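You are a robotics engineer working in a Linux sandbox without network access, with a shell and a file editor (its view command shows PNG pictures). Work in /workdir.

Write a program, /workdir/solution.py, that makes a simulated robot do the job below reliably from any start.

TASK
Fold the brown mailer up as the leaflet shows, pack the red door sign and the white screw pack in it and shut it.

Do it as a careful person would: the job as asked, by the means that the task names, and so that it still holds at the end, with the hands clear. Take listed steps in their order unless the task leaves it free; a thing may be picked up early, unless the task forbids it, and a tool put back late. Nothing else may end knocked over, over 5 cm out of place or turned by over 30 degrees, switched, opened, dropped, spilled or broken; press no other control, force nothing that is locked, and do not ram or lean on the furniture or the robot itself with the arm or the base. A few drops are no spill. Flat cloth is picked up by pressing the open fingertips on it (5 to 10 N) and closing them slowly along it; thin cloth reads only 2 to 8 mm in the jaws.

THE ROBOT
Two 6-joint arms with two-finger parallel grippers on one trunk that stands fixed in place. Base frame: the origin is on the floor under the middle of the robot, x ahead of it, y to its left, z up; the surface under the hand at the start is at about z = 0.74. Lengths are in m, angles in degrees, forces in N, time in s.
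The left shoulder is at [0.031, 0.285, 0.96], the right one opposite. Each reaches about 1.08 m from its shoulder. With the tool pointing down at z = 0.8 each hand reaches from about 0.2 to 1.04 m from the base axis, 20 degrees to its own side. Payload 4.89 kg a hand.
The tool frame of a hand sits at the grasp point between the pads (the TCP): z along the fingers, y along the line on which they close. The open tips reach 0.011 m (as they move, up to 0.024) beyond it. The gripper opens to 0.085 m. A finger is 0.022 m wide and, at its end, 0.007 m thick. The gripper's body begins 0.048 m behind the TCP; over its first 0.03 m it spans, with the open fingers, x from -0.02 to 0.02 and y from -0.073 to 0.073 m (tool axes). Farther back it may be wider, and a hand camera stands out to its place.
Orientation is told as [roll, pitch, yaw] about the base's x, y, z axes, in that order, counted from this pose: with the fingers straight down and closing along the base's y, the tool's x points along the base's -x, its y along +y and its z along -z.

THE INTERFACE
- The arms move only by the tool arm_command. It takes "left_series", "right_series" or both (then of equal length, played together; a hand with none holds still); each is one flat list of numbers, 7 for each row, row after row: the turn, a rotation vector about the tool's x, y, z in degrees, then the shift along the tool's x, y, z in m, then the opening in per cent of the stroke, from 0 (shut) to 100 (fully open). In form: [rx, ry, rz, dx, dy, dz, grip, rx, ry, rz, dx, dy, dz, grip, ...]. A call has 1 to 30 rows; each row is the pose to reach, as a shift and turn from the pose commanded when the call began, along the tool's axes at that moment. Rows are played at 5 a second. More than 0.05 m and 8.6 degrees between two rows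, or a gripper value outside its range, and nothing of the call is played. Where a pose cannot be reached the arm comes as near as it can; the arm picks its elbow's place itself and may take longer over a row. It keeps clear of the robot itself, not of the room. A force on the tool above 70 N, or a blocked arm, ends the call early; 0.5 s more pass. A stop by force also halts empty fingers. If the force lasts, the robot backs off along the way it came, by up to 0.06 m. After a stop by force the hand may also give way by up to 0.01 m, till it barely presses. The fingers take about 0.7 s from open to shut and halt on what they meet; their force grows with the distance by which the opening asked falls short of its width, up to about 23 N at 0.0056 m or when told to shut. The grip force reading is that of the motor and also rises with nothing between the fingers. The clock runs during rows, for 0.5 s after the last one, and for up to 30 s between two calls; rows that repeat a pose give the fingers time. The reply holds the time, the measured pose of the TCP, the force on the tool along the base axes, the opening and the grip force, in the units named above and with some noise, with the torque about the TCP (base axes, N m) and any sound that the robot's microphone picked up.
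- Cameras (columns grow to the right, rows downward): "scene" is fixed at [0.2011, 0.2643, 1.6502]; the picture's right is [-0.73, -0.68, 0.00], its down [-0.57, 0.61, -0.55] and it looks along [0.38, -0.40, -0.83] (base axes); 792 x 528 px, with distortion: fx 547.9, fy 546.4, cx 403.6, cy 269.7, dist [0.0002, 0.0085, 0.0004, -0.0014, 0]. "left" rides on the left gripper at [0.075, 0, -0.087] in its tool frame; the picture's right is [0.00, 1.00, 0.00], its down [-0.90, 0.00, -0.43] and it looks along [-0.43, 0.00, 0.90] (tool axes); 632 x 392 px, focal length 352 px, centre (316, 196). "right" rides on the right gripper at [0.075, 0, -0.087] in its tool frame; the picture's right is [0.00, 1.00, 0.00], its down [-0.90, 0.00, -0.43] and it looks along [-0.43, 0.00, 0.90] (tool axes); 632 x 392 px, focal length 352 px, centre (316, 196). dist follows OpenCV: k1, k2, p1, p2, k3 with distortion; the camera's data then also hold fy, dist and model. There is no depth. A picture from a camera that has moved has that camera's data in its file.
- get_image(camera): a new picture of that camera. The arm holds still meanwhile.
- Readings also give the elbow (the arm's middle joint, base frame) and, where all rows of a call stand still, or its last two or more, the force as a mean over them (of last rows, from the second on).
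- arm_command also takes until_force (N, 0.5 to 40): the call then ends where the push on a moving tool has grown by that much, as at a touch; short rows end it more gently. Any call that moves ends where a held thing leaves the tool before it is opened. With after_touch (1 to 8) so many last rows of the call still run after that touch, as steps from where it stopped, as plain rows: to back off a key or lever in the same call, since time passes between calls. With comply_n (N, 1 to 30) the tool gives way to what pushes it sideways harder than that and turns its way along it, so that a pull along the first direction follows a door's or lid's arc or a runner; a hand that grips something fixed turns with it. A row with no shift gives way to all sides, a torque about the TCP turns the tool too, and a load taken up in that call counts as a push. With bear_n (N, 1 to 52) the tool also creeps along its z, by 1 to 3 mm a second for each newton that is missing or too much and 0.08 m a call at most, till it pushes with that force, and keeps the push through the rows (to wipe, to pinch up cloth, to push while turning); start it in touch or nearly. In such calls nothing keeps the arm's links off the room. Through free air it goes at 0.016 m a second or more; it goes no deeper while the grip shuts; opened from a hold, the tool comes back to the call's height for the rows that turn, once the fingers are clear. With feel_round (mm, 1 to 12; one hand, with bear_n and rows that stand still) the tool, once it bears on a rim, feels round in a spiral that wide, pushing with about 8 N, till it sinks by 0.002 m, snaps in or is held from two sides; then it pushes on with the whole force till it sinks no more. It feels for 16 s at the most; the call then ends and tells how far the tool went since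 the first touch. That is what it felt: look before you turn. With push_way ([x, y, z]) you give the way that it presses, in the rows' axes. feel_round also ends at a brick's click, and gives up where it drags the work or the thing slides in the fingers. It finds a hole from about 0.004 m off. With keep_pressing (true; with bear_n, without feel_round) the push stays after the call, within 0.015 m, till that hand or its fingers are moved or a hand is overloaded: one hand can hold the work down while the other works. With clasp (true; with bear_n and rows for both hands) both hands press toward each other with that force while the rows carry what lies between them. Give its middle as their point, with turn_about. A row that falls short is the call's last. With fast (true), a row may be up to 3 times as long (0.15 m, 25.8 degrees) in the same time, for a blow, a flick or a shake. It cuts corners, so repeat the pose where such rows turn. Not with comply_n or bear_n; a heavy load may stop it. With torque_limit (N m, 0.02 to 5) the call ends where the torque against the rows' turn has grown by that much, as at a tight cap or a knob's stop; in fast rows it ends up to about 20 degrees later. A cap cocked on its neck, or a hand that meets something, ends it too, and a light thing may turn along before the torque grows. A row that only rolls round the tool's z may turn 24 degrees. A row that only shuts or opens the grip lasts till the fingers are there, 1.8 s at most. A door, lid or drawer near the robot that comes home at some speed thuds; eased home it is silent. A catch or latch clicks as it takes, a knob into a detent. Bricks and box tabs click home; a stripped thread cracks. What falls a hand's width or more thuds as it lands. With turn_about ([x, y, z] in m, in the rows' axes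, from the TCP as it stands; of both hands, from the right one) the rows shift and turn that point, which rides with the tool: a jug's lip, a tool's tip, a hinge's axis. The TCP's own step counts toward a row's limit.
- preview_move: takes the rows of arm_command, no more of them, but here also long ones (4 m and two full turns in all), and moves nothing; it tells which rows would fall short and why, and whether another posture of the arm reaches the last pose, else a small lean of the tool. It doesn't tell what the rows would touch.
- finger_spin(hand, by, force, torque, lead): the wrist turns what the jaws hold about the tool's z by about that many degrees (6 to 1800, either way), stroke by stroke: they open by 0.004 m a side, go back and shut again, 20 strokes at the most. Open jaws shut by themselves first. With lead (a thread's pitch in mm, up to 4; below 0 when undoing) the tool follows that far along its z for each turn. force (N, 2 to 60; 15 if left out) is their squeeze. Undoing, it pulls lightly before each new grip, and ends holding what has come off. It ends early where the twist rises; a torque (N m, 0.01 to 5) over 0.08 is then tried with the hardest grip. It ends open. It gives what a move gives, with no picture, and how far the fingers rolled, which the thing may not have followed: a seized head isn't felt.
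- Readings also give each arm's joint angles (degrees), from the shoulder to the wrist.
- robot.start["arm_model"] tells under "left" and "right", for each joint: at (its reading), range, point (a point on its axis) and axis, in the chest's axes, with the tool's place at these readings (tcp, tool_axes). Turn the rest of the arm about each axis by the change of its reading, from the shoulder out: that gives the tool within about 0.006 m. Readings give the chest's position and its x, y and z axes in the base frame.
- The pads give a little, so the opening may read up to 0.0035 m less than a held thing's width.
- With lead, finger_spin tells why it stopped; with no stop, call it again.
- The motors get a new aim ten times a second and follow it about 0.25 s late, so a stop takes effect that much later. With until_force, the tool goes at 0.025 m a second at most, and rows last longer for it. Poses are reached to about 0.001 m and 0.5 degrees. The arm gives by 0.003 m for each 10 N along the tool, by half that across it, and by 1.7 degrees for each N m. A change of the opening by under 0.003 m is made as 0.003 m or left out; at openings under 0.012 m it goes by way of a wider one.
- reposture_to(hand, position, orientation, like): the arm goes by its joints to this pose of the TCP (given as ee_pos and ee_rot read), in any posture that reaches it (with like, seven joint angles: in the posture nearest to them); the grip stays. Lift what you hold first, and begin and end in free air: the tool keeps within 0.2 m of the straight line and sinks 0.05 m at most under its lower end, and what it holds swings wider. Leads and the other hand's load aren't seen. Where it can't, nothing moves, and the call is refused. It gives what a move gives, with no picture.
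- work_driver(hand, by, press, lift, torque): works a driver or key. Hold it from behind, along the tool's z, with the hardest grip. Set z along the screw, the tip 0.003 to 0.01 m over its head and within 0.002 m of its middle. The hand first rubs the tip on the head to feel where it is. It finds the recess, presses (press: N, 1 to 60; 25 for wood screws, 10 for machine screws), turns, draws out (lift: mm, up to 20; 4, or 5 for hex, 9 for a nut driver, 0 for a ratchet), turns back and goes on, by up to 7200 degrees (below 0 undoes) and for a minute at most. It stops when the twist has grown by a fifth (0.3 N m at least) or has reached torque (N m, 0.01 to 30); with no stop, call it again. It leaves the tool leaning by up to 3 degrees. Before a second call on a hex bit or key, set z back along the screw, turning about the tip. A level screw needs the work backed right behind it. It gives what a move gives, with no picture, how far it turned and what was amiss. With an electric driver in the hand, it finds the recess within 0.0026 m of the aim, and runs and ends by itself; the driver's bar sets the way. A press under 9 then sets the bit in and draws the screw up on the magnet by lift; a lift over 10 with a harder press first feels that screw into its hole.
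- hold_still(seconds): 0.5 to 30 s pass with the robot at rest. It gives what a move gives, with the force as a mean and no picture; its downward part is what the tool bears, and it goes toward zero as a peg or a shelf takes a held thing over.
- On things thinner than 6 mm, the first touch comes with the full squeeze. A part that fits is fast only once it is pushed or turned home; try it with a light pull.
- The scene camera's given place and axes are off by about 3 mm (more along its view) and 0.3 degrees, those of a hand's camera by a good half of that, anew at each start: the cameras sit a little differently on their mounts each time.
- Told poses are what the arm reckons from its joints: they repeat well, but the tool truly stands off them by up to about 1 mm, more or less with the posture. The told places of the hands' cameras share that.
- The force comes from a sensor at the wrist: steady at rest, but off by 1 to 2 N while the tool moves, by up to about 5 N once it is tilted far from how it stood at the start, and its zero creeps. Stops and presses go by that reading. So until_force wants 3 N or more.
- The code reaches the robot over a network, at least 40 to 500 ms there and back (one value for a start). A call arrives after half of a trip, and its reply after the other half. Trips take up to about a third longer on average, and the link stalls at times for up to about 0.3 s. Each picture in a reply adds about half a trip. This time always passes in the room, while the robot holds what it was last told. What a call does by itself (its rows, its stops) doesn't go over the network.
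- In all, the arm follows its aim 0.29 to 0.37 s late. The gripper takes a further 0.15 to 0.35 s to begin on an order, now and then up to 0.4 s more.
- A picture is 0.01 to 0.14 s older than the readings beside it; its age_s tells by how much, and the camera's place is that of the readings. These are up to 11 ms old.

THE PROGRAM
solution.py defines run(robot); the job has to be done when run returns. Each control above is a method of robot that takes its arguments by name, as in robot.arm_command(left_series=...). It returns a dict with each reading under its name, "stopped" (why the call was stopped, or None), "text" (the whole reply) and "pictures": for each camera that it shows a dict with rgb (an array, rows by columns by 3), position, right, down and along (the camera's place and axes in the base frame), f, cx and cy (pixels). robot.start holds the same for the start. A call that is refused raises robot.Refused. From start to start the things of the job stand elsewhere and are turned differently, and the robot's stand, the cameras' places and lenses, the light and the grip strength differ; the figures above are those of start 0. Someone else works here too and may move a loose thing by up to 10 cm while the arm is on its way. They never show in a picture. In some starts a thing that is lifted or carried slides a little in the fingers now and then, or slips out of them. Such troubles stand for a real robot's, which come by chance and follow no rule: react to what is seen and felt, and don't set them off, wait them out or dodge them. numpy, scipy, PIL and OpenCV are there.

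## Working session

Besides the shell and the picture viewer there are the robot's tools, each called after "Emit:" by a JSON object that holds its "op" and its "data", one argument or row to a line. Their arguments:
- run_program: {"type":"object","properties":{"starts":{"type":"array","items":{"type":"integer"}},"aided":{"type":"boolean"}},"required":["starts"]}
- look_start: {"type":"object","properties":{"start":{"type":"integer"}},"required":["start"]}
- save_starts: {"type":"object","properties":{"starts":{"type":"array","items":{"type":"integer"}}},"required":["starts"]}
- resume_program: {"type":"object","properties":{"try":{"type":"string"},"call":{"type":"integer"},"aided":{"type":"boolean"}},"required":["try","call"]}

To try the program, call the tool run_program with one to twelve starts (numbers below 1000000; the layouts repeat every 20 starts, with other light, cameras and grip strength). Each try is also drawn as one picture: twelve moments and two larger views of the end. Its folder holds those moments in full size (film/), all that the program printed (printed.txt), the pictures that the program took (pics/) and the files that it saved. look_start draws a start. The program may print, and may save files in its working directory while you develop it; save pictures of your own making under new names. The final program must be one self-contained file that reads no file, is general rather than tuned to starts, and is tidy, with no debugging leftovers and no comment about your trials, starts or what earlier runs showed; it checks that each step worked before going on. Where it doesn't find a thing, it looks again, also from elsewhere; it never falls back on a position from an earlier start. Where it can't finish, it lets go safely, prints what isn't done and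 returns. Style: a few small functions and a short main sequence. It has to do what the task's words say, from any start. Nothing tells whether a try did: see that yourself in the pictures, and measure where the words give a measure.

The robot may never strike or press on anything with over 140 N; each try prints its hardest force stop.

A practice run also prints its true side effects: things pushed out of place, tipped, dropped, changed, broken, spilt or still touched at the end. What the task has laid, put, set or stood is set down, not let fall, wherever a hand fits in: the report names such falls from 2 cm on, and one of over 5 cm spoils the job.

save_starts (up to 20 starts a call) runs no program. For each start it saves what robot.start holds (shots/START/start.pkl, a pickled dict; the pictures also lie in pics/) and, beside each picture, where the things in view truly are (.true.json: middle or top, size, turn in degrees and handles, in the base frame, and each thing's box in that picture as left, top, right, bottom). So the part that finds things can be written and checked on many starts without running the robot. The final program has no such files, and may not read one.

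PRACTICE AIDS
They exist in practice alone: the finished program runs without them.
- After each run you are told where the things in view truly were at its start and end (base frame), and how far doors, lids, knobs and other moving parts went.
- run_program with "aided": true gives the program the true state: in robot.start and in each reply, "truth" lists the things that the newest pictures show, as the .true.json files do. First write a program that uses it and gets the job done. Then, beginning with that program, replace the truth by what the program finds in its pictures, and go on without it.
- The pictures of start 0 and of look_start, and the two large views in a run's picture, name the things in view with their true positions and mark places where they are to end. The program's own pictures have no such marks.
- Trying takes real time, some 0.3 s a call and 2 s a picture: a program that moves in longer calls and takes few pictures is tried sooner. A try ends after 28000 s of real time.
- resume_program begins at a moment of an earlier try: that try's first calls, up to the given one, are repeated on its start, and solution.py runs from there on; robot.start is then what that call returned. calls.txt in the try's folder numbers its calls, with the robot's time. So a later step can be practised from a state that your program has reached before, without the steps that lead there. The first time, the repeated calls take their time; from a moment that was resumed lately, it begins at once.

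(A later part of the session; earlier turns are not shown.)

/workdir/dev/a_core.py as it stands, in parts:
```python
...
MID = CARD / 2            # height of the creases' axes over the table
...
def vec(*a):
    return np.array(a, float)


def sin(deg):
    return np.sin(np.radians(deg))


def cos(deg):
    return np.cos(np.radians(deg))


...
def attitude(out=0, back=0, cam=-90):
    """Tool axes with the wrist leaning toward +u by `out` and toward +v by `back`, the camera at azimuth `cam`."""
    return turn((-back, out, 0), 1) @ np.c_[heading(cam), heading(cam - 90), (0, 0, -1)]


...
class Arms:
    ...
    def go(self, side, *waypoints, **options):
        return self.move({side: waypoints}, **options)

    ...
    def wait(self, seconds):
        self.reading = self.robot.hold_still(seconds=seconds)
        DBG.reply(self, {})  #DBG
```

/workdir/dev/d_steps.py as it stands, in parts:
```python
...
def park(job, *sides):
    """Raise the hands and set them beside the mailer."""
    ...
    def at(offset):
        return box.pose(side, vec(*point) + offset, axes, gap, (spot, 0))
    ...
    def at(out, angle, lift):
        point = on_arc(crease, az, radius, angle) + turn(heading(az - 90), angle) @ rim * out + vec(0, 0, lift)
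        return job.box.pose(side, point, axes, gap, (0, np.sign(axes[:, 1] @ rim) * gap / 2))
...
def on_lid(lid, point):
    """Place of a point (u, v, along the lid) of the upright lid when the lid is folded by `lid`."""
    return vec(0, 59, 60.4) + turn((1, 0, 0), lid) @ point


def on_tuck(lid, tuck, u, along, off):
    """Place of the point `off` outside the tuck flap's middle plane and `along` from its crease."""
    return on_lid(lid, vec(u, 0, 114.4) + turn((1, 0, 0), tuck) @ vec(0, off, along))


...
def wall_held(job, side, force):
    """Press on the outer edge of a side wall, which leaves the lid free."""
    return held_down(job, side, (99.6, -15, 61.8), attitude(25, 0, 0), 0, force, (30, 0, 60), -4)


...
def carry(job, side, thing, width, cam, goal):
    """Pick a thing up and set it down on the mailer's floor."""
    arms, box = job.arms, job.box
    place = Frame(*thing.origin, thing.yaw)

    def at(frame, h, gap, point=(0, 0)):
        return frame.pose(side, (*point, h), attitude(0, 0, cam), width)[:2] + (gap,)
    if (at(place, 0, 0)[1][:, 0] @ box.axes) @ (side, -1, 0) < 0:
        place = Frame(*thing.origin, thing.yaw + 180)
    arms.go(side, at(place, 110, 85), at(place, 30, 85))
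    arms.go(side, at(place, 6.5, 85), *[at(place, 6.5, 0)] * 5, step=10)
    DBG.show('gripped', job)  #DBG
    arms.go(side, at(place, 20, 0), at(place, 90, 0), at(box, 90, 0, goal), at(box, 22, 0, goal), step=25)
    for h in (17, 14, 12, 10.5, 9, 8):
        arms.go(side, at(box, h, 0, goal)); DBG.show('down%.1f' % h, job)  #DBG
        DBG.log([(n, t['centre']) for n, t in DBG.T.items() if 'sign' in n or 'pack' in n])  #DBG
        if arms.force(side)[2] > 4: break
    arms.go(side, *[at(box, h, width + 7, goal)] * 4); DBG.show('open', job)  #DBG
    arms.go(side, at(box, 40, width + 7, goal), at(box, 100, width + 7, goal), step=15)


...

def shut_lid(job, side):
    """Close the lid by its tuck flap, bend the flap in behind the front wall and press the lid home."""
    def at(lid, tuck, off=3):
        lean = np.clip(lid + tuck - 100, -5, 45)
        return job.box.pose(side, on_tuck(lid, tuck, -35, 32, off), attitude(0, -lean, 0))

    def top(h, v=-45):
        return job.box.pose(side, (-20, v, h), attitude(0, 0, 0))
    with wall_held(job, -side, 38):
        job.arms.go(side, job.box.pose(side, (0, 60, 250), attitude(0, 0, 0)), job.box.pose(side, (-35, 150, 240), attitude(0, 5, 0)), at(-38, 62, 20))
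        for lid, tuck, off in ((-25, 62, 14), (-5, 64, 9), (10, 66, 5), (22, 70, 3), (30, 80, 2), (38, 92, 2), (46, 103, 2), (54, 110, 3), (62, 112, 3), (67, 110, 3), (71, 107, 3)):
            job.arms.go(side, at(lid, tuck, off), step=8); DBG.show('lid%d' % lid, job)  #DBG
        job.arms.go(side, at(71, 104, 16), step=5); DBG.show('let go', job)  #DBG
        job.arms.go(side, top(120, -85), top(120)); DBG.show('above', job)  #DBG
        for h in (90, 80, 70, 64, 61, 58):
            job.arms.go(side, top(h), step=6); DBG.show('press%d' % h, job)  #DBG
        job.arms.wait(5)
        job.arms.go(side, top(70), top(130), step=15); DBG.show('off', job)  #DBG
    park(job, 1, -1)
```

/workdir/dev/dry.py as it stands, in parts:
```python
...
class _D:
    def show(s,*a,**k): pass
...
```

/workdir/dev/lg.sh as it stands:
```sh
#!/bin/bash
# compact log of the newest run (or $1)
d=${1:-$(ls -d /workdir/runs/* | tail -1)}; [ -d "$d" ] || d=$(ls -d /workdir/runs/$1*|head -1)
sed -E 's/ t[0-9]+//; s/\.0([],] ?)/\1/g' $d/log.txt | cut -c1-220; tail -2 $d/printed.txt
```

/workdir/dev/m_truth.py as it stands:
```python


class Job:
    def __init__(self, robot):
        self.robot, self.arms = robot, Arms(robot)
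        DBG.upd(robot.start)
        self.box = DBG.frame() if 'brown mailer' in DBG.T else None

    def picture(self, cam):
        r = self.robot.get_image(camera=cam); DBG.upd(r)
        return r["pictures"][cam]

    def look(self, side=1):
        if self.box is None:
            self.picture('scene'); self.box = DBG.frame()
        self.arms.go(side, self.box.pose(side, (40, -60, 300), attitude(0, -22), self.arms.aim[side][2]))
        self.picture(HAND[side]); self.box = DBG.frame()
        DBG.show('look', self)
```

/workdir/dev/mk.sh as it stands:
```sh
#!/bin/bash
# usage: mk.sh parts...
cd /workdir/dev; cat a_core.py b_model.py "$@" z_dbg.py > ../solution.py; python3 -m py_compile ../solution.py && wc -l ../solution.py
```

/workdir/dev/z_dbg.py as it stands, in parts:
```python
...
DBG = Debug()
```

```bash
cd /workdir; dev/lg.sh 038
```

```text
look L[-262,-38.2,199.5] F[0.2,0.8,-1] g26.0 R[40.5,-60.5,299.7] F[1,2,0.5] g0.0 | d[0,0] 0.0 back=89 front=89 li=88 lo=90 lt=91 lid=7 ri=99 ro=90 rt=80 tuck=27
hold L[-14.9,0.6,7.2] F[-6.1,-5.5,30.4] g0.0 R[261,-40.7,200.2] F[0,0.2,1.5] g0.0 | d[0,0.6] 0.0 
swept L[-14.7,0.8,7.2] F[-4.9,-5.1,30.8] g0.0 R[51.7,35,112.7] F[2.1,2.1,0.8] g0.0 | d[0.2,0.8] -0.2 lid=4 ri=97 rt=82 rw=161
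released L[-14.5,1,7.2] F[-4.6,-4.9,30.5] g0.0 R[117.5,16.5,105] F[-0.7,0.9,1.1] g0.0 | d[0.2,0.8] -0.2 lid=6 rw=95
hold L[-259.8,-40,201.3] F[0.5,-0.2,-0.7] g0.0 R[15.4,0,6.6] F[4.3,-3.5,35.3] g0.0 | d[0.2,0.8] -0.2 
swept L[-51,36.1,114.3] F[0.2,-1.9,-2.4] g0.0 R[15.3,0.2,6.6] F[3.9,-3.3,35.1] g0.0 | d[0.2,0.8] -0.2 lw=161 lid=4
released L[-116.4,17.6,106.6] F[0.6,-1.1,-0.1] g0.0 R[15.2,0.4,6.6] F[4,-2,34.7] g0.0 | d[0,0.8] -0.2 lw=95 lid=6
hold L[-259.9,-40,201] F[0.1,0.6,-0.9] g0.0 R[104.4,-14.3,57.9] F[1,-2.9,25.5] g0.0 | d[0,0.8] -0.2 ro=90
pinched L[-30.8,43.2,192] F[1.6,-1.5,-1.8] g2.9 R[104.6,-14,57.7] F[2.2,-2.2,24.8] g0.0 | d[-0.2,1] 0.1 lid=5 tuck=26
swept L[-30.2,133.1,146.6] F[1.6,1.3,5.3] g3.1 R[105.2,-13.4,57] F[3.5,-0.4,23.7] g0.0 | d[-0.4,1.8] -0.3 back=88 lid=-46 tuck=107
released L[-30.5,68.5,236.8] F[1.3,-0.7,-2.7] g60.3 R[105.4,-13.3,56.8] F[4.5,-0,22.2] g0.0 | d[-0.8,1.8] -0.2 back=90 lid=-25 tuck=62
look L[-258.5,-43.9,200.7] F[0.4,0.2,-0.4] g60.3 R[42.3,-62.4,299.8] F[1.1,2.4,0.2] g0.0 | d[0,0] 0.0 ro=90
gripped L[-374.2,-49.1,7.2] F[-0.6,-0.1,-0.4] g52.0 R[261.3,-40.3,199.7] F[0.3,1,1] g0.0 | d[0,0] 0.0 
down17.0 L[-0.1,2.7,17.5] F[-0.4,-0,-0.9] g52.0 R[261.3,-40.3,199.7] F[0.7,0.7,1] g0.0 | d[16.4,5.3] -4.4 lid=-24
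[('red door sign', [0.552, -0.087, 0.758]), ('white screw pack', [0.503, -0.363, 0.748])]
down14.0 L[-0.1,2.9,15.5] F[-0.6,0.9,2.3] g52.0 R[261.3,-40.3,199.7] F[0.5,1.1,1.2] g0.0 | d[16.4,5.3] -4.4 
[('red door sign', [0.552, -0.087, 0.756]), ('white screw pack', [0.503, -0.363, 0.748])]
down12.0 L[-0.1,2.9,15.3] F[-0.4,0.8,4.5] g52.0 R[261.3,-40.3,199.7] F[0.6,1,1.3] g0.0 | d[16.4,5.3] -4.4 
[('red door sign', [0.552, -0.087, 0.756]), ('white screw pack', [0.503, -0.363, 0.748])]
open L[-0.1,2.8,16.7] F[-0.3,0.4,0.2] g58.8 R[261.3,-40.3,199.7] F[0.5,0.6,1.2] g0.0 | d[16.2,4.7] -4.2 back=90
hold L[-0.3,2.1,102.3] F[0.1,0,-0.6] g58.8 R[104.7,-14.2,64.6] F[1.3,-4.6,27.8] g0.0 | d[16.2,4.7] -4.2 ro=90
pushed L[-0.5,-17.9,11.7] F[-0.4,0.4,0] g0.0 R[104.8,-13.9,64.5] F[1.7,-3.8,27.5] g0.0 | d[16.2,4.9] -4.0 
gripped L[-260,-39.8,200.8] F[0.1,-0.8,-0.6] g0.0 R[278.6,-44.7,6.2] F[1,0.6,1.1] g58.8 | d[15.6,4.9] -4.0 ro=90
down17.0 L[-260,-39.9,200.8] F[0,-0.3,-0.5] g0.0 R[1.3,-23.8,16] F[0.7,0.9,1.3] g58.8 | d[15.6,4.9] -4.0 
[('red door sign', [0.574, -0.087, 0.751]), ('white screw pack', [0.525, -0.087, 0.759])]
down14.0 L[-260,-39.9,200.8] F[0.4,-0.3,-0.4] g0.0 R[1.4,-23.8,12.9] F[0.2,1.2,0.8] g58.8 | d[15.6,4.9] -4.0 
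[('red door sign', [0.574, -0.087, 0.751]), ('white screw pack', [0.525, -0.087, 0.755])]
down12.0 L[-260,-39.9,200.8] F[0,-0.3,-0.9] g0.0 R[1.2,-23.8,11] F[0.6,0.4,1.2] g58.8 | d[15.6,4.9] -4.0 
[('red door sign', [0.574, -0.087, 0.751]), ('white screw pack', [0.525, -0.087, 0.753])]
down10.5 L[-260,-39.8,200.8] F[-0.2,-0.5,-0.7] g0.0 R[1.4,-23.8,9.9] F[0.4,0.3,1.1] g58.8 | d[15.6,4.9] -4.0 
[('red door sign', [0.574, -0.087, 0.751]), ('white screw pack', [0.525, -0.087, 0.752])]
down9.0 L[-260,-39.9,200.8] F[0.1,-0.1,-0.7] g0.0 R[1.4,-23.6,9.1] F[2,0.1,3.6] g58.8 | d[15.6,4.9] -4.0 
[('red door sign', [0.574, -0.087, 0.751]), ('white screw pack', [0.525, -0.087, 0.752])]
down8.0 L[-260,-39.9,200.8] F[0.2,-0.1,-0.5] g0.0 R[1.4,-23.6,9] F[2,-0.5,6.1] g58.8 | d[15.6,4.9] -4.0 
[('red door sign', [0.574, -0.087, 0.751]), ('white screw pack', [0.525, -0.087, 0.751])]
open L[-260,-39.8,200.8] F[0.1,-0.6,-0.9] g0.0 R[1.4,-23.6,11.4] F[0.7,0.5,1.1] g67.6 | d[15.6,4.9] -4.0 
look L[-271.6,-64.2,200.8] F[0.4,0,-0.8] g0.0 R[30.1,-63.5,299.2] F[0.7,2.5,0.6] g67.6 | d[0,0] 0.0 
[('red door sign', {'name': 'red door sign', 'centre': [0.574, -0.087, 0.751], 'size': [0.13, 0.052, 0.016], 'yaw': 89, 'tilt': 0, 'foot_top_z': [0.743, 0.759]}), ('white screw pack', {'name': 'white screw pack', 'centre
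hold L[-271.8,-64.7,201.1] F[0.4,-0.2,-1.3] g0.0 R[104.9,-13.9,57.4] F[2.9,-6.1,32] g0.0 | d[0,0] 0.0 ro=90
lid-25 L[34.2,99.1,199.1] F[-0.3,-0,-0.7] g0.0 R[105.2,-13.4,57.2] F[2.8,-3.8,30.7] g0.0 | d[-0.2,0.4] -0.1 
lid-5 L[34.7,46.1,199.1] F[0,1,-0.1] g0.0 R[105.2,-13.2,57] F[3.1,-3.7,31.1] g0.0 | d[-0.2,0.4] -0.1 back=90 lid=-10 tuck=66
lid10 L[34.5,9.3,186.7] F[0.2,0.4,0.4] g0.0 R[105.2,-13.1,56.9] F[3.2,-3.4,30.6] g0.0 | d[-0.4,0.4] -0.1 lid=3 tuck=74
lid22 L[34.3,-15.5,169.3] F[0.7,-0.2,1.2] g0.0 R[105.2,-13,56.9] F[2.7,-3.3,31] g0.0 | d[-0.4,0.6] 0.0 lid=15 tuck=80
lid30 L[34.3,-28.5,151.1] F[-0.3,-0.8,1.4] g0.0 R[105.2,-12.9,56.9] F[2.6,-2.5,30.1] g0.0 | d[-0.4,0.6] 0.0 lid=22 tuck=90
lid38 L[33.7,-37.4,132.6] F[2.3,-1.4,1.3] g0.0 R[105.3,-12.9,56.9] F[2.8,-2.3,30.2] g0.0 | d[-0.4,0.6] 0.0 back=91 lid=29 tuck=97
lid46 L[34.3,-41.5,113.9] F[2.6,-2.1,1.2] g0.0 R[105.3,-12.7,56.8] F[2.8,-2.2,30.4] g0.0 | d[-0.4,0.6] 0.0 lid=33 tuck=107
lid54 L[34,-44.7,97.8] F[1.2,-1.1,-1.2] g0.0 R[105.3,-12.6,56.8] F[3.4,-2.4,30.8] g0.0 | d[-0.4,0.6] 0.0 lid=6 tuck=63
lid62 L[33.6,-48,83] F[0.8,-0.9,-1] g0.0 R[105.3,-12.6,56.8] F[3.1,-2.3,30.3] g0.0 | d[-0.4,0.6] 0.0 
lid67 L[33.9,-50.7,73.2] F[1.6,-1.7,-1.4] g0.0 R[105.3,-12.6,56.8] F[3.5,-2.4,30.7] g0.0 | d[-0.4,0.6] 0.0 
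lid71 L[33.7,-52.6,65.5] F[1.3,-1.7,-1.8] g0.0 R[105.5,-12.7,57.1] F[3.3,-2.2,30.5] g0.0 | d[-0.4,0.6] 0.0 
let go L[34,-67.1,67.2] F[1.5,-1.6,-1.6] g0.0 R[105.5,-12.7,57.1] F[2.8,-1.6,29.9] g0.0 | d[-0.4,0.6] 0.0 
above L[18.9,-44.6,119.8] F[-0.9,-1.5,0.6] g0.0 R[105.5,-12.6,57.1] F[3.5,-1.8,30.3] g0.0 | d[-0.4,0.6] 0.0 tuck=70
press90 L[19.2,-44.4,90.5] F[0,-1.4,1.5] g0.0 R[105.5,-12.6,57] F[2.9,-1.5,30.1] g0.0 | d[-0.5,0.8] 0.0 back=90 tuck=103
press80 L[19,-44.6,80.6] F[0.3,-2.1,1.5] g0.0 R[105.5,-12.6,57] F[2.9,-1.1,30] g0.0 | d[-0.5,0.8] 0.0 lid=3 tuck=112
press70 L[19.2,-44.4,70.5] F[-0.1,-2.2,2.2] g0.0 R[105.5,-12.5,57] F[3.2,-1.4,30.5] g0.0 | d[-0.5,0.8] 0.0 lid=5 tuck=122
press64 L[19.1,-44.6,64.6] F[0.2,-1.3,1.9] g0.0 R[105.4,-12.5,57] F[2.7,-1.1,30] g0.0 | d[-0.5,0.8] 0.0 lid=8 tuck=127
press61 L[19,-44.5,61.8] F[0.3,-1.9,1.7] g0.0 R[105.4,-12.5,57] F[2.9,-0.7,29.8] g0.0 | d[-0.7,0.8] 0.0 li=89 lid=9 tuck=130
press58 L[19.2,-45,59.3] F[-0.2,-1.7,2.8] g0.0 R[105.4,-12.5,57] F[2.9,-0.7,30.3] g0.0 | d[-0.9,0.7] 0.0 lid=10 tuck=131
off L[18.9,-44.1,130.3] F[-0.4,-0.1,-0.5] g0.0 R[105.4,-12.3,57] F[2.3,-0.4,29.5] g0.0 | d[-1.1,0.9] 0.0 lt=90 lid=3 tuck=78
look L[-259,-41.5,200.7] F[-0.1,-0.5,-0.9] g0.0 R[42.6,-60.9,299.7] F[1.6,1.7,0.7] g0.0 | d[0,0] 0.0 ro=90 rt=82
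```

View /workdir/runs/038_start3/film.png

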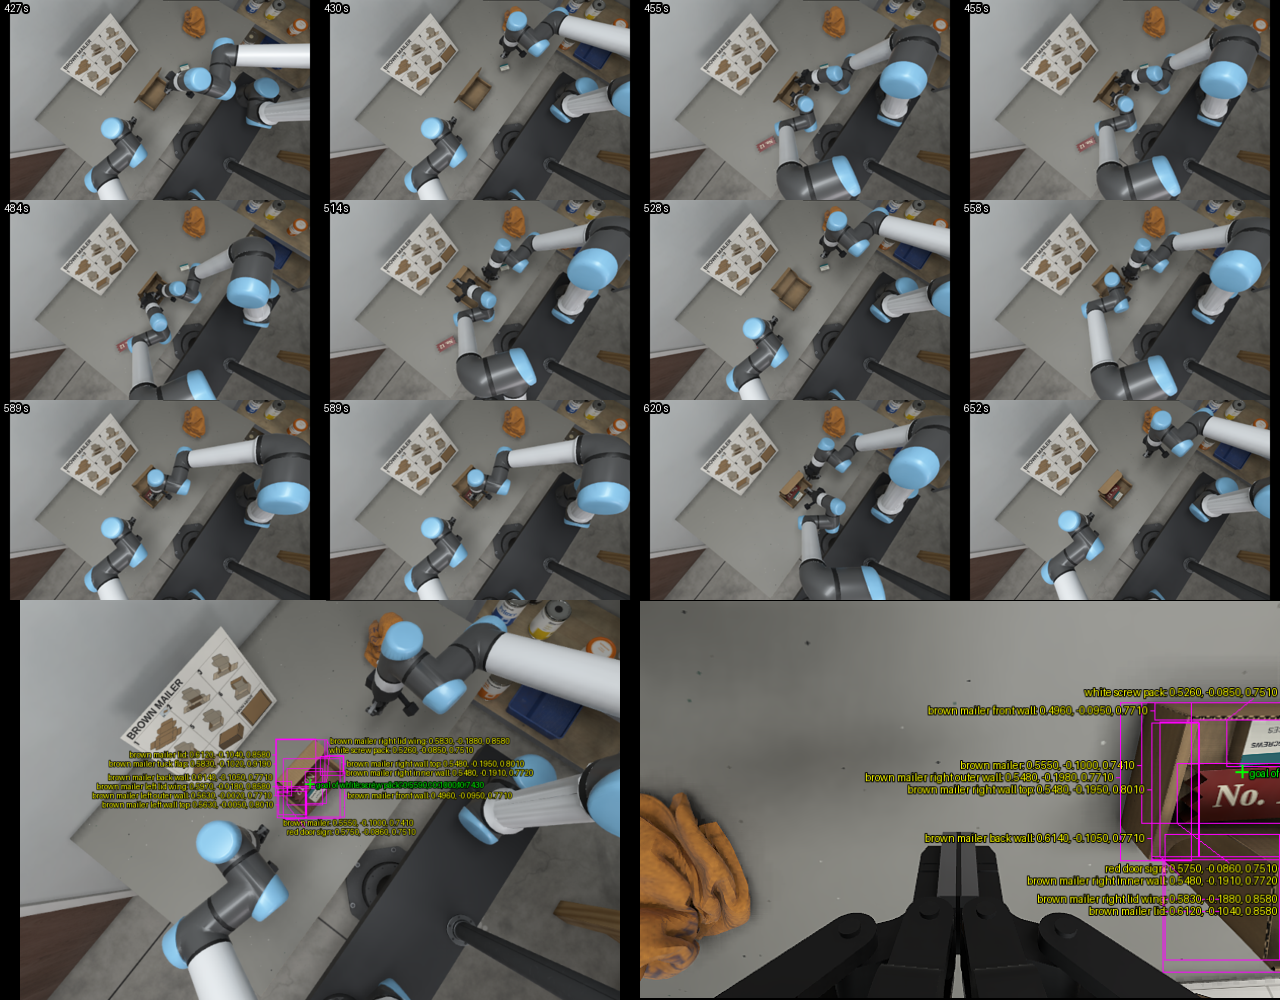

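```bash
cd /workdir; tail -42 runs/038_start3/calls.txt | cut -c1-150; cat dev/t8.py; cat dev/dry.py; cat dev/check.py
```

```text
250 573.3 s arm_command
251 578.0 s arm_command
252 579.0 s arm_command
253 580.0 s arm_command
254 581.0 s arm_command
255 582.0 s arm_command
256 583.0 s arm_command
257 584.0 s arm_command
258 586.5 s arm_command
259 588.7 s arm_command
260 590.9 s arm_command
261 591.0 s get_image
262 593.9 s arm_command
263 597.5 s arm_command
264 599.6 s arm_command
265 604.2 s arm_command
266 606.1 s arm_command
267 608.3 s arm_command
268 610.1 s arm_command
269 612.6 s arm_command
270 614.2 s arm_command
271 615.8 s arm_command
272 617.2 s arm_command
273 618.6 s arm_command
274 619.8 s arm_command
275 621.0 s arm_command
276 622.1 s arm_command
277 623.6 s arm_command
278 626.0 s arm_command
279 627.9 s arm_command
280 629.1 s arm_command
281 630.3 s arm_command
282 631.3 s arm_command
283 632.3 s arm_command
284 633.3 s arm_command
285 639.0 s hold_still
286 640.8 s arm_command
287 642.9 s arm_command
288 647.1 s arm_command
289 649.5 s arm_command
290 649.7 s get_image
291 652.2 s arm_command
import dry; from dry import *
load('d_steps.py'); from dry import *
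ns['push_until']=fake_push
ns['DBG'].T={}
J=MockJob(*(map(float,sys.argv[1:]) if sys.argv[1:] else (548,-87)))
J.folds={'front':89,'back':89,'lid':7,'tuck':27}
for h in HAND.values(): J.folds.update({h+' '+n:90 for n in('outer','top','inner','front ear','back ear')})
J.do(park,-1,1)
J.do(fold_wing,1,moving=('right wing',),then={'right wing':96})
J.do(fold_wing,-1,moving=('left wing',),then={'left wing':96})
J.do(fold_tuck,-1,moving=('tuck','lid'),then={'tuck':62,'lid':-29})
J.do(carry,-1,Frame(502,289,740,66),52,0,(0,2))
J.do(push_sign_back,-1)
J.do(carry,1,Frame(503,-363,740,-127),60,-90,(0,-24))
J.do(park,-1,1)
J.do(shut_lid,-1,moving=('tuck','lid','left wing','right wing'))
"""dry run: plays step functions against a mock, reports clearances per move"""
from check import *
import check,inspect
class _D:
    def show(s,*a,**k): pass
    def reply(s,*a): pass
    def upd(s,*a): pass
    def log(s,*a): pass
ns['DBG']=_D()
def load(*files):
    for f in files: exec(compile(open('/workdir/dev/'+f).read(),f,'exec'),ns)
    globals().update(ns)
_cache={}
def pts(g):
    g=int(round(g/4)*4)
    if g not in _cache: _cache[g]=hand_parts(g)
    return _cache[g]
check.cloud=lambda pose:{k:v@pose[1].T+pose[0] for k,v in pts(pose[2]).items()}
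class MockArms(Arms):
    def __init__(s,job):
        s.job=job; s.q={sd:home(sd) for sd in HAND}; s.aim={sd:(*fk(sd,s.q[sd])[:2],85.) for sd in HAND}; s.t=0; s.n=0; s.reading={'text':'','stopped':None}; s.quiet=False; s.heard='click'
    def measured(s,side): return s.aim[side]
    def force(s,side): return vec(*[np.nan]*3)
    def wait(s,t): s.t+=t
    def move(s,paths,step=40,**o):
        rows=s.rows(paths,step); n=len(rows[next(iter(rows))]); s.t+=n*.2+.8*(1+(n-1)//30); J=s.job; f=J.box
        best={}; 
        def upd(k,v,i):
            if k not in best or v<best[k][0]: best[k]=(v,i)
        for i in range(n):
            for sd in rows: s.aim[sd]=rows[sd][i]; s.q[sd]=ik(sd,s.aim[sd],s.q[sd])
            if s.quiet: continue
            loc={sd:(f.local(s.aim[sd][0]),f.axes.T@s.aim[sd][1],s.aim[sd][2]) for sd in HAND}
            for sd in loc:
                low=min(v[:,2].min() for v in check.cloud(loc[sd]).values())
                if low<0: loc[sd]=(loc[sd][0]-vec(0,0,low),*loc[sd][1:])
            if np.linalg.norm(loc[1][0]-loc[-1][0])<330: upd('HANDS',hands(loc[1],loc[-1])-8,i)
            upd('ARMS',arms_clear(s.q[-1],s.q[1])-15,i)
            for sd in rows:
                L=links(sd,s.q[sd]); upd('LOW'+HAND[sd][0],(L[:,2]-L[:,3]).min()-740-25,i)
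                e=np.linalg.norm(fk(sd,s.q[sd])[0]-s.aim[sd][0]); upd('REACH',8-e*4,i)
                upd('ROLL'+HAND[sd][0],158-abs(s.q[sd][5]),i); upd('ELBOW'+HAND[sd][0],163-s.q[sd][2],i); C=np.concatenate(list(check.cloud(s.aim[sd]).values())); upd('BODY',(C[:,0]-np.where(C[:,2]<870,165,105)).min(),i); upd('W2',abs(sin(s.q[sd][4]))*60-8,i)
                for k,d in clear(loc[sd],J.folds,6).items():
                    if k[0]=='table' and k[1] in('pad','holder') or k[0] in J.moving: continue
                    upd(HAND[sd][0]+':%s/%s'%k,d,i)
        bad=['%s %.0f@%d/%d'%(k,*v,n) for k,v in best.items() if v[0]<6]
        if bad:
            st=[x for x in inspect.stack()[1:5] if x.filename.endswith('.py') and x.function not in('go','<module>')]
            print('  ','<'.join('%s:%d'%(x.function,x.lineno) for x in st[:2]),'; '.join(bad))
class MockJob:
    def __init__(s,x=470,y=0,yaw=-90):
        s.box=Frame(x,y,740,yaw); s.folds={}; s.moving=(); s.arms=MockArms(s)
    def look(s,*a,**k): pass
    def do(s,fn,*a,moving=(),then={}):
        t=s.arms.t; s.moving=moving; print(fn.__name__,*[x for x in a if isinstance(x,(int,str))]); fn(s,*a); s.folds.update(then); s.moving=()
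        print('      [%.0f s]'%(s.arms.t-t))
def fake_push(job,side,way,force,reach,step):
    d=2 if way[2]<-.5 else 4
    job.arms.go(side,job.arms.shifted(side,way*d)); job.arms.t+=4; return d
"""offline clearance checks: hand vs card, hand vs hand, arm links"""
import sys,pickle,numpy as np
ns={}
exec(open('/workdir/dev/a_core.py').read()+open('/workdir/dev/b_model.py').read(),ns); globals().update(ns)
from scipy.spatial import cKDTree
np.set_printoptions(precision=1,suppress=True,linewidth=200)
def box(lo,hi,d=3):
    g=np.stack(np.meshgrid(*[np.linspace(a,b,max(2,int(abs(b-a)/d)+1)) for a,b in zip(lo,hi)],indexing='ij'),-1)
    m=np.ones(g.shape[:3],bool); m[1:-1,1:-1,1:-1]=0; return g[m]
def capsule(a,b,r,x,d=4):
    a,b=vec(*a),vec(*b); n=int(np.linalg.norm(b-a)/d)+2
    return np.array([(xx,*(a+(b-a)*t+r*vec(cos(k),sin(k)))) for t in np.linspace(0,1,n) for k in range(0,360,45) for xx in (-x,0,x)])
def hand_parts(gap):
    """tool coordinates"""
    z=tip_reach(gap); w=gap/2; P={}
    two=lambda p: np.r_[p,p*[1,-1,1]]
    P['pad']=two(np.r_[box((-11,w,z-38),(11,w+6.8,z-2.5),2.5),box((-11,w,z-2.5),(11,w+3.5,z),2.5)])
    P['holder']=two(box((-7.5,w+6.8,z-40),(7.5,w+13,z-6)))
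    t=gap/85; top=(59+9*t**.5,-66-26*t)
    P['link']=two(np.r_[capsule((w+8,z-45),(w+26,z-51),6,14),capsule((w+26,z-51),top,6,13.5),capsule((w+8,z-45),(14,-85),6,19.5),capsule(top,(30,-92),6,8)])
    P['body']=np.r_[box((-15,-22,-62),(15,22,-49),4),box((-15,-42,-100),(15,42,-70),5),[(37.5*cos(a),37.5*sin(a),zz) for a in range(0,360,12) for zz in range(-190,-95,6)]]
    P['wrist']=np.array([(42*cos(a),42*sin(a),zz) for a in range(0,360,12) for zz in range(-305,-190,8)])
    P['backbox']=box((-53,-18,-135),(-30,18,-86),4)
    P['camera']=np.r_[box((62,-14,-120),(98,14,-83),4),box((35,-6,-125),(62,6,-105),5)]
    return P
def poly_dist(p,poly):
    poly=np.array(poly,float); a=poly; b=np.roll(poly,-1,0); d=b-a
    t=np.clip(((p[:,None]-a)*d).sum(-1)/(d*d).sum(-1),0,1); dist=np.linalg.norm(p[:,None]-a-t[...,None]*d,axis=-1).min(1)
    cr=((a[:,1]>p[:,1:2])!=(b[:,1]>p[:,1:2]))&(p[:,:1]<a[:,0]+(p[:,1:2]-a[:,1])*d[:,0]/np.where(d[:,1]==0,1e-9,d[:,1]))
    return np.where(cr.sum(1)%2==1,0,dist)
F0=Frame(0,0,0,0)
def cloud(pose): return {k:v@pose[1].T+pose[0] for k,v in hand_parts(pose[2]).items()}
def clear(pose,folds,lim=10):
    out={}; C=cloud(pose)
    for k,P in C.items():
        if P[:,2].min()<lim: out['table',k]=P[:,2].min()
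    for n,(R,t) in placed_panels(folds).items():
        if abs(R[2,2])>.999 and abs(t[2])<.5: continue
        for k,P in C.items():
            q=(P-t)@R; m=np.abs(q[:,2]-MID)<lim+2
            if m.any():
                d=np.hypot(poly_dist(q[m,:2],PANELS[n][3]),np.maximum(np.abs(q[m,2]-MID)-MID,0)).min()
                if d<lim: out[n,k]=d
    return out
def report(tag,items,lim=8,skip=()):
    best={}
    for i,(pose,folds) in enumerate(items):
        for k,d in clear(pose,folds,lim).items():
            if k not in skip and (k not in best or d<best[k][0]): best[k]=(d,i)
    print(tag+':',', '.join('%s/%s %.0f@%d'%(*k,*v) for k,v in sorted(best.items(),key=lambda kv:kv[1][0])))
def hands(a,b):
    A=np.concatenate(list(cloud(a).values()));B=np.concatenate(list(cloud(b).values()))
    return cKDTree(A).query(B)[0].min()
ST=pickle.load(open('/workdir/shots/0/start.pkl','rb'))
def fk(side,q):
    m=ST['arm_model'][HAND[side]]; R=np.eye(3);t=np.zeros(3);pts=[];axs=[]
    for i in (0,1,3,4,5,6):
        p=vec(*m['point'][i])*1000+[0,0,960]; ax=vec(*m['axis'][i]); ax/=np.linalg.norm(ax)
        pts.append(R@p+t);axs.append(R@ax); Q=turn(ax,q[len(pts)-1]-m['at'][i]); t=t+R@(p-Q@p);R=R@Q
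    return R@(vec(*m['tcp'])*1000+[0,0,960])+t,R@np.array(m['tool_axes']).T,np.array(pts),np.array(axs)
def home(side): return np.array(ST['arm_model'][HAND[side]]['at'])[[0,1,3,4,5,6]]
def ik(side,pose,q):
    q=q.copy()
    for _ in range(200):
        p,R,pts,ax=fk(side,q); e=np.r_[(pose[0]-p)/300,Rotation.from_matrix(pose[1]@R.T).as_rotvec()]
        if np.abs(e).max()<1e-3: break
        J=np.r_[np.cross(ax,p-pts).T/300,ax.T]; d=np.linalg.solve(J.T@J+1e-4*np.eye(6),J.T@e); q+=np.degrees(d*min(1,.15/np.abs(d).max()))
    return q
def links(side,q):
    p,R,pts,ax=fk(side,q); seg=lambda a,b,r:[(*(a+(b-a)*t),r) for t in np.linspace(0,1,12)]
    w2=pts[4]; w3=p-R[:,2]*242
    return np.array(seg(pts[1],pts[2],58)+seg(pts[2],pts[3],45)+seg(pts[3],w2,43)+seg(w2+(w2-pts[3])*.0,w3,43)+seg(w2,w2+(w2-w3)*.25,43)+seg(w3-R[:,2]*25,p-R[:,2]*110,42))
def arms_clear(ql,qr):
    a,b=links(-1,ql),links(1,qr)
    return (np.linalg.norm(a[:,None,:3]-b[None,:,:3],axis=-1)-a[:,None,3]-b[None,:,3]).min()
def pushed(pose,folds,name,start=200,stop=-40,also=()):
    """angle of the panel at which it meets the hand, coming from `start`"""
    C=np.concatenate(list(cloud(pose).values())); st=-1 if start>stop else 1
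    for a in range(start,stop,st):
        pl=placed_panels({**folds,name:a})
        for n in (name,*also):
            R,t=pl[n]; q=(C-t)@R; m=np.abs(q[:,2]-MID)<MID+.3
            if m.any() and poly_dist(q[m,:2],PANELS[n][3]).min()<.5: return a
    return None
```

```bash
cd /workdir/dev; python3 - <<'E'
s=open('d_steps.py').read()
i=s.index('def shut_lid')
s=s[:i]+'''def shut_lid(job, side):
    """Close the lid with one finger on it and one on its tuck flap, which is bent in behind the front wall."""
    arms, box = job.arms, job.box

    def by_tuck(lid, tuck, off):
        return box.pose(side, on_tuck(lid, tuck, -30, 33, off), attitude(0, 10, 0), 49, (0, 24.5))

    def by_lid(lid, lean, gap, off=MID):
        return box.pose(side, on_lid(lid, vec(-30, off, 81.4)), attitude(0, lean, 0), gap, (0, -gap / 2))

    def by_both(lid, tuck):
        return by_lid(lid, 90 - lid - tuck / 2, 2 * (33 * cos(tuck / 2) + MID * sin(tuck / 2)))
    with wall_held(job, -side, 38):
        arms.go(side, box.pose(side, (30, 60, 250), attitude(0, 0, 0), 49), by_tuck(-38, 62, 45), by_tuck(-38, 62, 20))
        for tag, pose in (('a', by_tuck(-25, 62, 12)), ('b', by_tuck(-5, 66, 6)), ('c', by_tuck(10, 76, 3)), ('22', by_both(22, 90)), ('35', by_both(35, 90)), ('45', by_both(45, 90)),
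                     ('48', by_both(48, 110)), ('58', by_both(58, 110)), ('64', by_both(64, 110)), ('68', by_both(68.5, 110)), ('70', by_lid(70, -25, 55)), ('76', by_lid(76, -10, 60)), ('83', by_lid(83, 0, 60)),
                     ('88', by_lid(88, 0, 60)), ('91', by_lid(91, 0, 60)), ('94', by_lid(94, 0, 60))):
            arms.go(side, pose, pose, step=8); DBG.show('lid' + tag, job)  #DBG
        arms.wait(10)
        arms.go(side, by_lid(90, 0, 60, 5), step=3); DBG.show('up5', job)  #DBG
        arms.go(side, by_lid(90, 0, 60, 80), step=15); DBG.show('off', job)  #DBG
    park(job, 1, -1)
'''
s=s.replace("at(place, 90, 0), at(box, 90, 0, goal), at(box, 22, 0, goal), step=25)","at(place, 85, 0), at(box, 85, 0, (0, -70)), at(box, 80, 0, goal), at(box, 22, 0, goal), step=25)")
s=s.replace("at(box, 100, width + 7, goal), step=15)","at(box, 75, width + 7, goal), at(box, 100, width + 7, (0, -70)), step=15)")
open('d_steps.py','w').write(s)
E
cat > r3.py <<'E'


def run(robot):
    job = Job(robot)
    job.picture('scene')
    job.look(); park(job, 1)
    shut_lid(job, -1)
    job.look(); park(job, 1)
    job.arms.wait(30); job.look(); park(job, 1)
E
./mk.sh d_steps.py m_truth.py r3.py; python3 t8.py 2>&1 | tail -22
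```

```text
547 ../solution.py
      [20 s]
park -1 1
      [2 s]
shut_lid -1
   held_down:30<__enter__:141 r:right outer/pad 0@2/6; r:right top/pad 0@2/6; r:right inner/pad 0@3/6; r:right outer/holder 0@4/6; r:right top/holder 1@3/6; r:right front ear/pad 0@5/6; r:right front ear/holder 3@5/6
   shut_lid:276<do:55 REACH -19@15/17
   shut_lid:280<do:55 LOWl -33@2/4
   shut_lid:280<do:55 LOWl -73@1/3
   shut_lid:280<do:55 LOWl -114@2/4
   shut_lid:280<do:55 LOWl -138@1/3
   shut_lid:280<do:55 LOWl -156@1/3
   shut_lid:280<do:55 LOWl -147@0/3; l:front/pad 6@0/3
   shut_lid:280<do:55 LOWl -118@0/3
   shut_lid:280<do:55 LOWl -90@0/3
   shut_lid:280<do:55 LOWl -85@0/2
   shut_lid:280<do:55 LOWl -88@0/2
   shut_lid:280<do:55 LOWl -91@0/2
   shut_lid:282<do:55 LOWl -89@0/4
   shut_lid:283<do:55 LOWl -74@0/5
   held_down:35<__exit__:148 r:right outer/pad 0@0/6; r:right outer/holder 3@0/6; r:right top/pad 0@0/6; r:right top/holder 2@0/6; r:right inner/pad 0@0/6
   park:18<shut_lid:284 LOWl -35@4/13
      [54 s]
```

Emit:
{"op": "resume_program", "data": {
  "try": "038_start3",
  "call": 262,
  "aided": true
}}

```text
start 3: the program crashed; ended at 609 s after 7 calls; force stops 0; side effects: mailer right side is still touched; mailer right roll is still touched; picture: runs/039_start3/film.png
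truly, at the start (base frame, m): brown mailer middle [0.486, -0.084, 0.741], turned -88.0 degrees; red door sign middle [0.502, 0.289, 0.748], turned 66.0 degrees; brown mailer inside top [0.49, -0.084, 0.743], turned -88.0 degrees; white screw pack middle [0.503, -0.363, 0.748], turned -127.0 degrees; brown mailer right inner wall middle [0.491, -0.278, 0.741], turned to 0.0 degrees (shut 90.0, open 0.0); brown mailer right wall top middle [0.491, -0.245, 0.741], turned to 0.0 degrees (shut 90.0, open 0.0); brown mailer left lid wing middle [0.66, 0.029, 0.741], turned to 0.0 degrees (shut 90.0, open 0.0); brown mailer right outer wall middle [0.49, -0.212, 0.741], turned to -0.0 degrees (shut 90.0, open 0.0); brown mailer right back ear middle [0.577, -0.203, 0.741], turned to 0.0 degrees (shut 90.0, open 0.0); brown mailer left back ear middle [0.57, 0.039, 0.741], turned to 0.0 degrees (shut 90.0, open 0.0); brown mailer left inner wall middle [0.481, 0.109, 0.741], turned to 0.0 degrees (shut 90.0, open 0.0); brown mailer right front ear middle [0.402, -0.208, 0.741], turned to -0.0 degrees (shut 90.0, open 0.0); brown mailer right lid wing middle [0.666, -0.188, 0.741], turned to 0.0 degrees (shut 90.0, open 0.0); brown mailer left wall top middle [0.482, 0.076, 0.741], turned to 0.0 degrees (shut 90.0, open 0.0); brown mailer left outer wall middle [0.483, 0.044, 0.741], turned to -0.0 degrees (shut 90.0, open 0.0); orange t-shirt middle [0.647, -0.69, 0.775], its own corners (two of the hem, then the upper outer ends) [[0.567, -0.685, 0.742], [0.642, -0.667, 0.741], [0.664, -0.788, 0.741], [0.587, -0.617, 0.743]], the middle of its top edge [0.739, -0.742, 0.742], 17% lying open
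truly, at the end (base frame, m): brown mailer middle [0.555, -0.101, 0.741], turned -94.0 degrees; red door sign middle [0.575, -0.087, 0.751], turned 89.0 degrees; brown mailer inside top [0.559, -0.101, 0.743], turned -94.0 degrees; white screw pack middle [0.525, -0.087, 0.751], turned -90.0 degrees; brown mailer right wall top middle [0.548, -0.195, 0.801], turned to 81.9 degrees (shut 90.0, open 0.0); brown mailer right outer wall middle [0.547, -0.199, 0.771], turned to 90.4 degrees (shut 90.0, open 0.0); brown mailer right inner wall middle [0.548, -0.192, 0.772], turned to 97.3 degrees (shut 90.0, open 0.0); brown mailer tuck flap middle [0.646, -0.108, 0.925], turned to 61.9 degrees (shut 90.0, open 0.0); brown mailer right lid wing middle [0.612, -0.191, 0.863], turned to 95.0 degrees (shut 90.0, open 0.0); brown mailer front wall middle [0.496, -0.096, 0.771], turned to 89.3 degrees (shut 90.0, open 0.0); brown mailer lid middle [0.638, -0.108, 0.853], turned to -24.1 degrees (shut 90.0, open 0.0); brown mailer back wall middle [0.614, -0.106, 0.771], turned to 89.6 degrees (shut 90.0, open 0.0); brown mailer left lid wing middle [0.625, -0.021, 0.863], turned to 95.2 degrees (shut 90.0, open 0.0); brown mailer left wall top middle [0.562, -0.006, 0.8], turned to 90.5 degrees (shut 90.0, open 0.0); brown mailer left inner wall middle [0.562, -0.01, 0.771], turned to 88.8 degrees (shut 90.0, open 0.0); brown mailer left outer wall middle [0.562, -0.003, 0.771], turned to 89.5 degrees (shut 90.0, open 0.0)
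truly, parts that move: brown mailer right inner wall turns from 90 (shut) to 0 (open) degrees: 0 at the start, 0 to 99.3 on the way, 97.3 at the end; brown mailer right wall top turns from 90 (shut) to 0 (open) degrees: 0 at the start, 0 to 82.4 on the way, 81.9 at the end; brown mailer left lid wing turns from 90 (shut) to 0 (open) degrees: 0 at the start, 0 to 161.3 on the way, 95.2 at the end; brown mailer right outer wall turns from 90 (shut) to 0 (open) degrees: -0 at the start, -0 to 90.4 on the way, 90.4 at the end; brown mailer right back ear turns from 90 (shut) to 0 (open) degrees: 0 at the start, 0 to 0 on the way, 0 at the end; brown mailer left back ear turns from 90 (shut) to 0 (open) degrees: 0 at the start, 0 to 0 on the way, 0 at the end; brown mailer left inner wall turns from 90 (shut) to 0 (open) degrees: 0 at the start, 0 to 88.8 on the way, 88.8 at the end; brown mailer right front ear turns from 90 (shut) to 0 (open) degrees: -0 at the start, -0 to -0 on the way, -0 at the end
Traceback (most recent call last):
  File "solution.py", line 498, in run
    shut_lid(job, -1)
    ~~~~~~~~^^^^^^^^^
  File "solution.py", line 465, in shut_lid
    arms.go(side, box.pose(side, (30, 60, 250), attitude(0, 0, 0), 49), by_tuck(-38, 62, 45), by_tuck(-38, 62, 20))
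    ~~~~~~~^^^^^^^^^^^^^^^^^^^^^^^^^^^^^^^^^^^^^^^^^^^^^^^^^^^^^^^^^^^^^^^^^^^^^^^^^^^^^^^^^^^^^^^^^^^^^^^^^^^^^^^^
  File "solution.py", line 139, in go
    return self.move({side: waypoints}, **options)
           ~~~~~~~~~^^^^^^^^^^^^^^^^^^^^^^^^^^^^^^
  File "solution.py", line 132, in move
    raise Failed("a move was stopped: " + why)
<run_path>.Failed: a move was stopped: a place is out of reach
```

```bash
cd /workdir; dev/lg.sh
```

```text
look L[-271.5,-64,200.6] F[0,-0.1,-0.6] g0.0 R[39.3,-60,299.7] F[0.6,2.5,-0.3] g67.6 | d[0,0] 0.0 back=90 front=89 li=89 lo=90 lt=90 lw=95 lid=-24 ri=97 ro=90 rt=82 rw=95 tuck=62
hold L[-271.8,-65,201.1] F[0.2,-0.6,-0.4] g0.0 R[103.8,-13.6,57.9] F[2,-6.1,34.3] g0.0 | d[0,0] 0.0 ro=90
   ! ['left hand out of reach, approached as far as the arm can: row 16 (row 16: joint 3 at its end (1 is at the shoulder); short by 0.026 m and 2.0 degrees)']
    raise Failed("a move was stopped: " + why)
<run_path>.Failed: a move was stopped: a place is out of reach
```

```bash
cd /workdir/dev; python3 - <<'E'
s=open('d_steps.py').read()
s=s.replace("attitude(0, 10, 0), 49, (0, 24.5))","attitude(0, lid / 2, 0), 49, (0, 24.5))")
s=s.replace("box.pose(side, (30, 60, 250), attitude(0, 0, 0), 49), by_tuck(-38, 62, 45), by_tuck(-38, 62, 20))","box.pose(side, (30, 40, 235), attitude(0, -15, 0), 49), by_tuck(-30, 62, 50), by_tuck(-34, 62, 20))")
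open('d_steps.py','w').write(s)
E
./mk.sh d_steps.py m_truth.py r3.py; python3 t8.py 2>&1 | tail -12
```

```text
547 ../solution.py
   push_sign_back:257<do:55 l:front/link 5@2/9
   held_down:35<__exit__:148 r:right outer/pad 0@0/6; r:right outer/holder 3@0/6; r:right top/pad 0@0/6; r:right top/holder 2@0/6; r:right inner/pad 0@0/6
      [18 s]
carry 1 60 -90
      [20 s]
park -1 1
      [2 s]
shut_lid -1
   held_down:30<__enter__:141 r:right outer/pad 0@2/6; r:right top/pad 0@2/6; r:right inner/pad 0@3/6; r:right outer/holder 0@4/6; r:right top/holder 1@3/6; r:right front ear/pad 0@5/6; r:right front ear/holder 3@5/6
   shut_lid:280<do:55 l:front/pad 6@0/3
   held_down:35<__exit__:148 r:right outer/pad 0@0/6; r:right outer/holder 3@0/6; r:right top/pad 0@0/6; r:right top/holder 2@0/6; r:right inner/pad 0@0/6
      [54 s]
```

Emit:
{"op": "resume_program", "data": {
  "try": "038_start3",
  "call": 262,
  "aided": true
}}

```text
start 3: the program ran to its end; ended at 703 s after 36 calls; force stops 0; side effects: none; picture: runs/040_start3/film.png
truly, at the start (base frame, m): brown mailer middle [0.486, -0.084, 0.741], turned -88.0 degrees; red door sign middle [0.502, 0.289, 0.748], turned 66.0 degrees; brown mailer inside top [0.49, -0.084, 0.743], turned -88.0 degrees; white screw pack middle [0.503, -0.363, 0.748], turned -127.0 degrees; brown mailer right inner wall middle [0.491, -0.278, 0.741], turned to 0.0 degrees (shut 90.0, open 0.0); brown mailer right wall top middle [0.491, -0.245, 0.741], turned to 0.0 degrees (shut 90.0, open 0.0); brown mailer left lid wing middle [0.66, 0.029, 0.741], turned to 0.0 degrees (shut 90.0, open 0.0); brown mailer right outer wall middle [0.49, -0.212, 0.741], turned to -0.0 degrees (shut 90.0, open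 0.0); brown mailer right back ear middle [0.577, -0.203, 0.741], turned to 0.0 degrees (shut 90.0, open 0.0); brown mailer left back ear middle [0.57, 0.039, 0.741], turned to 0.0 degrees (shut 90.0, open 0.0); brown mailer left inner wall middle [0.481, 0.109, 0.741], turned to 0.0 degrees (shut 90.0, open 0.0); brown mailer right front ear middle [0.402, -0.208, 0.741], turned to -0.0 degrees (shut 90.0, open 0.0); brown mailer right lid wing middle [0.666, -0.188, 0.741], turned to 0.0 degrees (shut 90.0, open 0.0); brown mailer left wall top middle [0.482, 0.076, 0.741], turned to 0.0 degrees (shut 90.0, open 0.0); brown mailer left outer wall middle [0.483, 0.044, 0.741], turned to -0.0 degrees (shut 90.0, open 0.0); orange t-shirt middle [0.647, -0.69, 0.775], its own corners (two of the hem, then the upper outer ends) [[0.567, -0.685, 0.742], [0.642, -0.667, 0.741], [0.664, -0.788, 0.741], [0.587, -0.617, 0.743]], the middle of its top edge [0.739, -0.742, 0.742], 17% lying open
truly, at the end (base frame, m): brown mailer middle [0.556, -0.1, 0.741], turned -94.0 degrees; red door sign middle [0.576, -0.086, 0.751], turned 89.0 degrees; brown mailer inside top [0.56, -0.1, 0.743], turned -94.0 degrees; white screw pack middle [0.527, -0.086, 0.751], turned -90.0 degrees; brown mailer left wall top middle [0.563, -0.005, 0.801], turned to 90.4 degrees (shut 90.0, open 0.0); brown mailer right wall top middle [0.549, -0.195, 0.801], turned to 81.7 degrees (shut 90.0, open 0.0); brown mailer left outer wall middle [0.564, -0.002, 0.771], turned to 89.5 degrees (shut 90.0, open 0.0); brown mailer right outer wall middle [0.549, -0.198, 0.771], turned to 89.6 degrees (shut 90.0, open 0.0); brown mailer left lid wing middle [0.563, -0.015, 0.777], turned to 95.1 degrees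 (shut 90.0, open 0.0); brown mailer right inner wall middle [0.549, -0.191, 0.772], turned to 97.5 degrees (shut 90.0, open 0.0); brown mailer right lid wing middle [0.55, -0.185, 0.777], turned to 94.9 degrees (shut 90.0, open 0.0); brown mailer lid middle [0.557, -0.1, 0.798], turned to 91.2 degrees (shut 90.0, open 0.0); brown mailer front wall middle [0.497, -0.095, 0.771], turned to 89.3 degrees (shut 90.0, open 0.0); brown mailer tuck flap middle [0.5, -0.096, 0.77], turned to 88.4 degrees (shut 90.0, open 0.0); brown mailer back wall middle [0.614, -0.104, 0.771], turned to 91.1 degrees (shut 90.0, open 0.0); orange t-shirt middle [0.647, -0.69, 0.775], its own corners (two of the hem, then the upper outer ends) [[0.567, -0.685, 0.742], [0.642, -0.667, 0.741], [0.664, -0.788, 0.741], [0.587, -0.617, 0.743]], the middle of its top edge [0.739, -0.742, 0.742], 17% lying open
truly, parts that move: brown mailer right inner wall turns from 90 (shut) to 0 (open) degrees: 0 at the start, 0 to 97.5 on the way, 97.5 at the end; brown mailer right wall top turns from 90 (shut) to 0 (open) degrees: 0 at the start, 0 to 81.9 on the way, 81.7 at the end; brown mailer left lid wing turns from 90 (shut) to 0 (open) degrees: 0 at the start, 0 to 95.2 on the way, 95.1 at the end; brown mailer right outer wall turns from 90 (shut) to 0 (open) degrees: -0 at the start, -0 to 90.4 on the way, 89.6 at the end; brown mailer right back ear turns from 90 (shut) to 0 (open) degrees: 0 at the start, 0 to 0 on the way, 0 at the end; brown mailer left back ear turns from 90 (shut) to 0 (open) degrees: 0 at the start, 0 to 0 on the way, 0 at the end; brown mailer left inner wall turns from 90 (shut) to 0 (open) degrees: 0 at the start, 0 to 88.9 on the way, 88.9 at the end; brown mailer right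 front ear turns from 90 (shut) to 0 (open) degrees: -0 at the start, -0 to -0 on the way, -0 at the end
```

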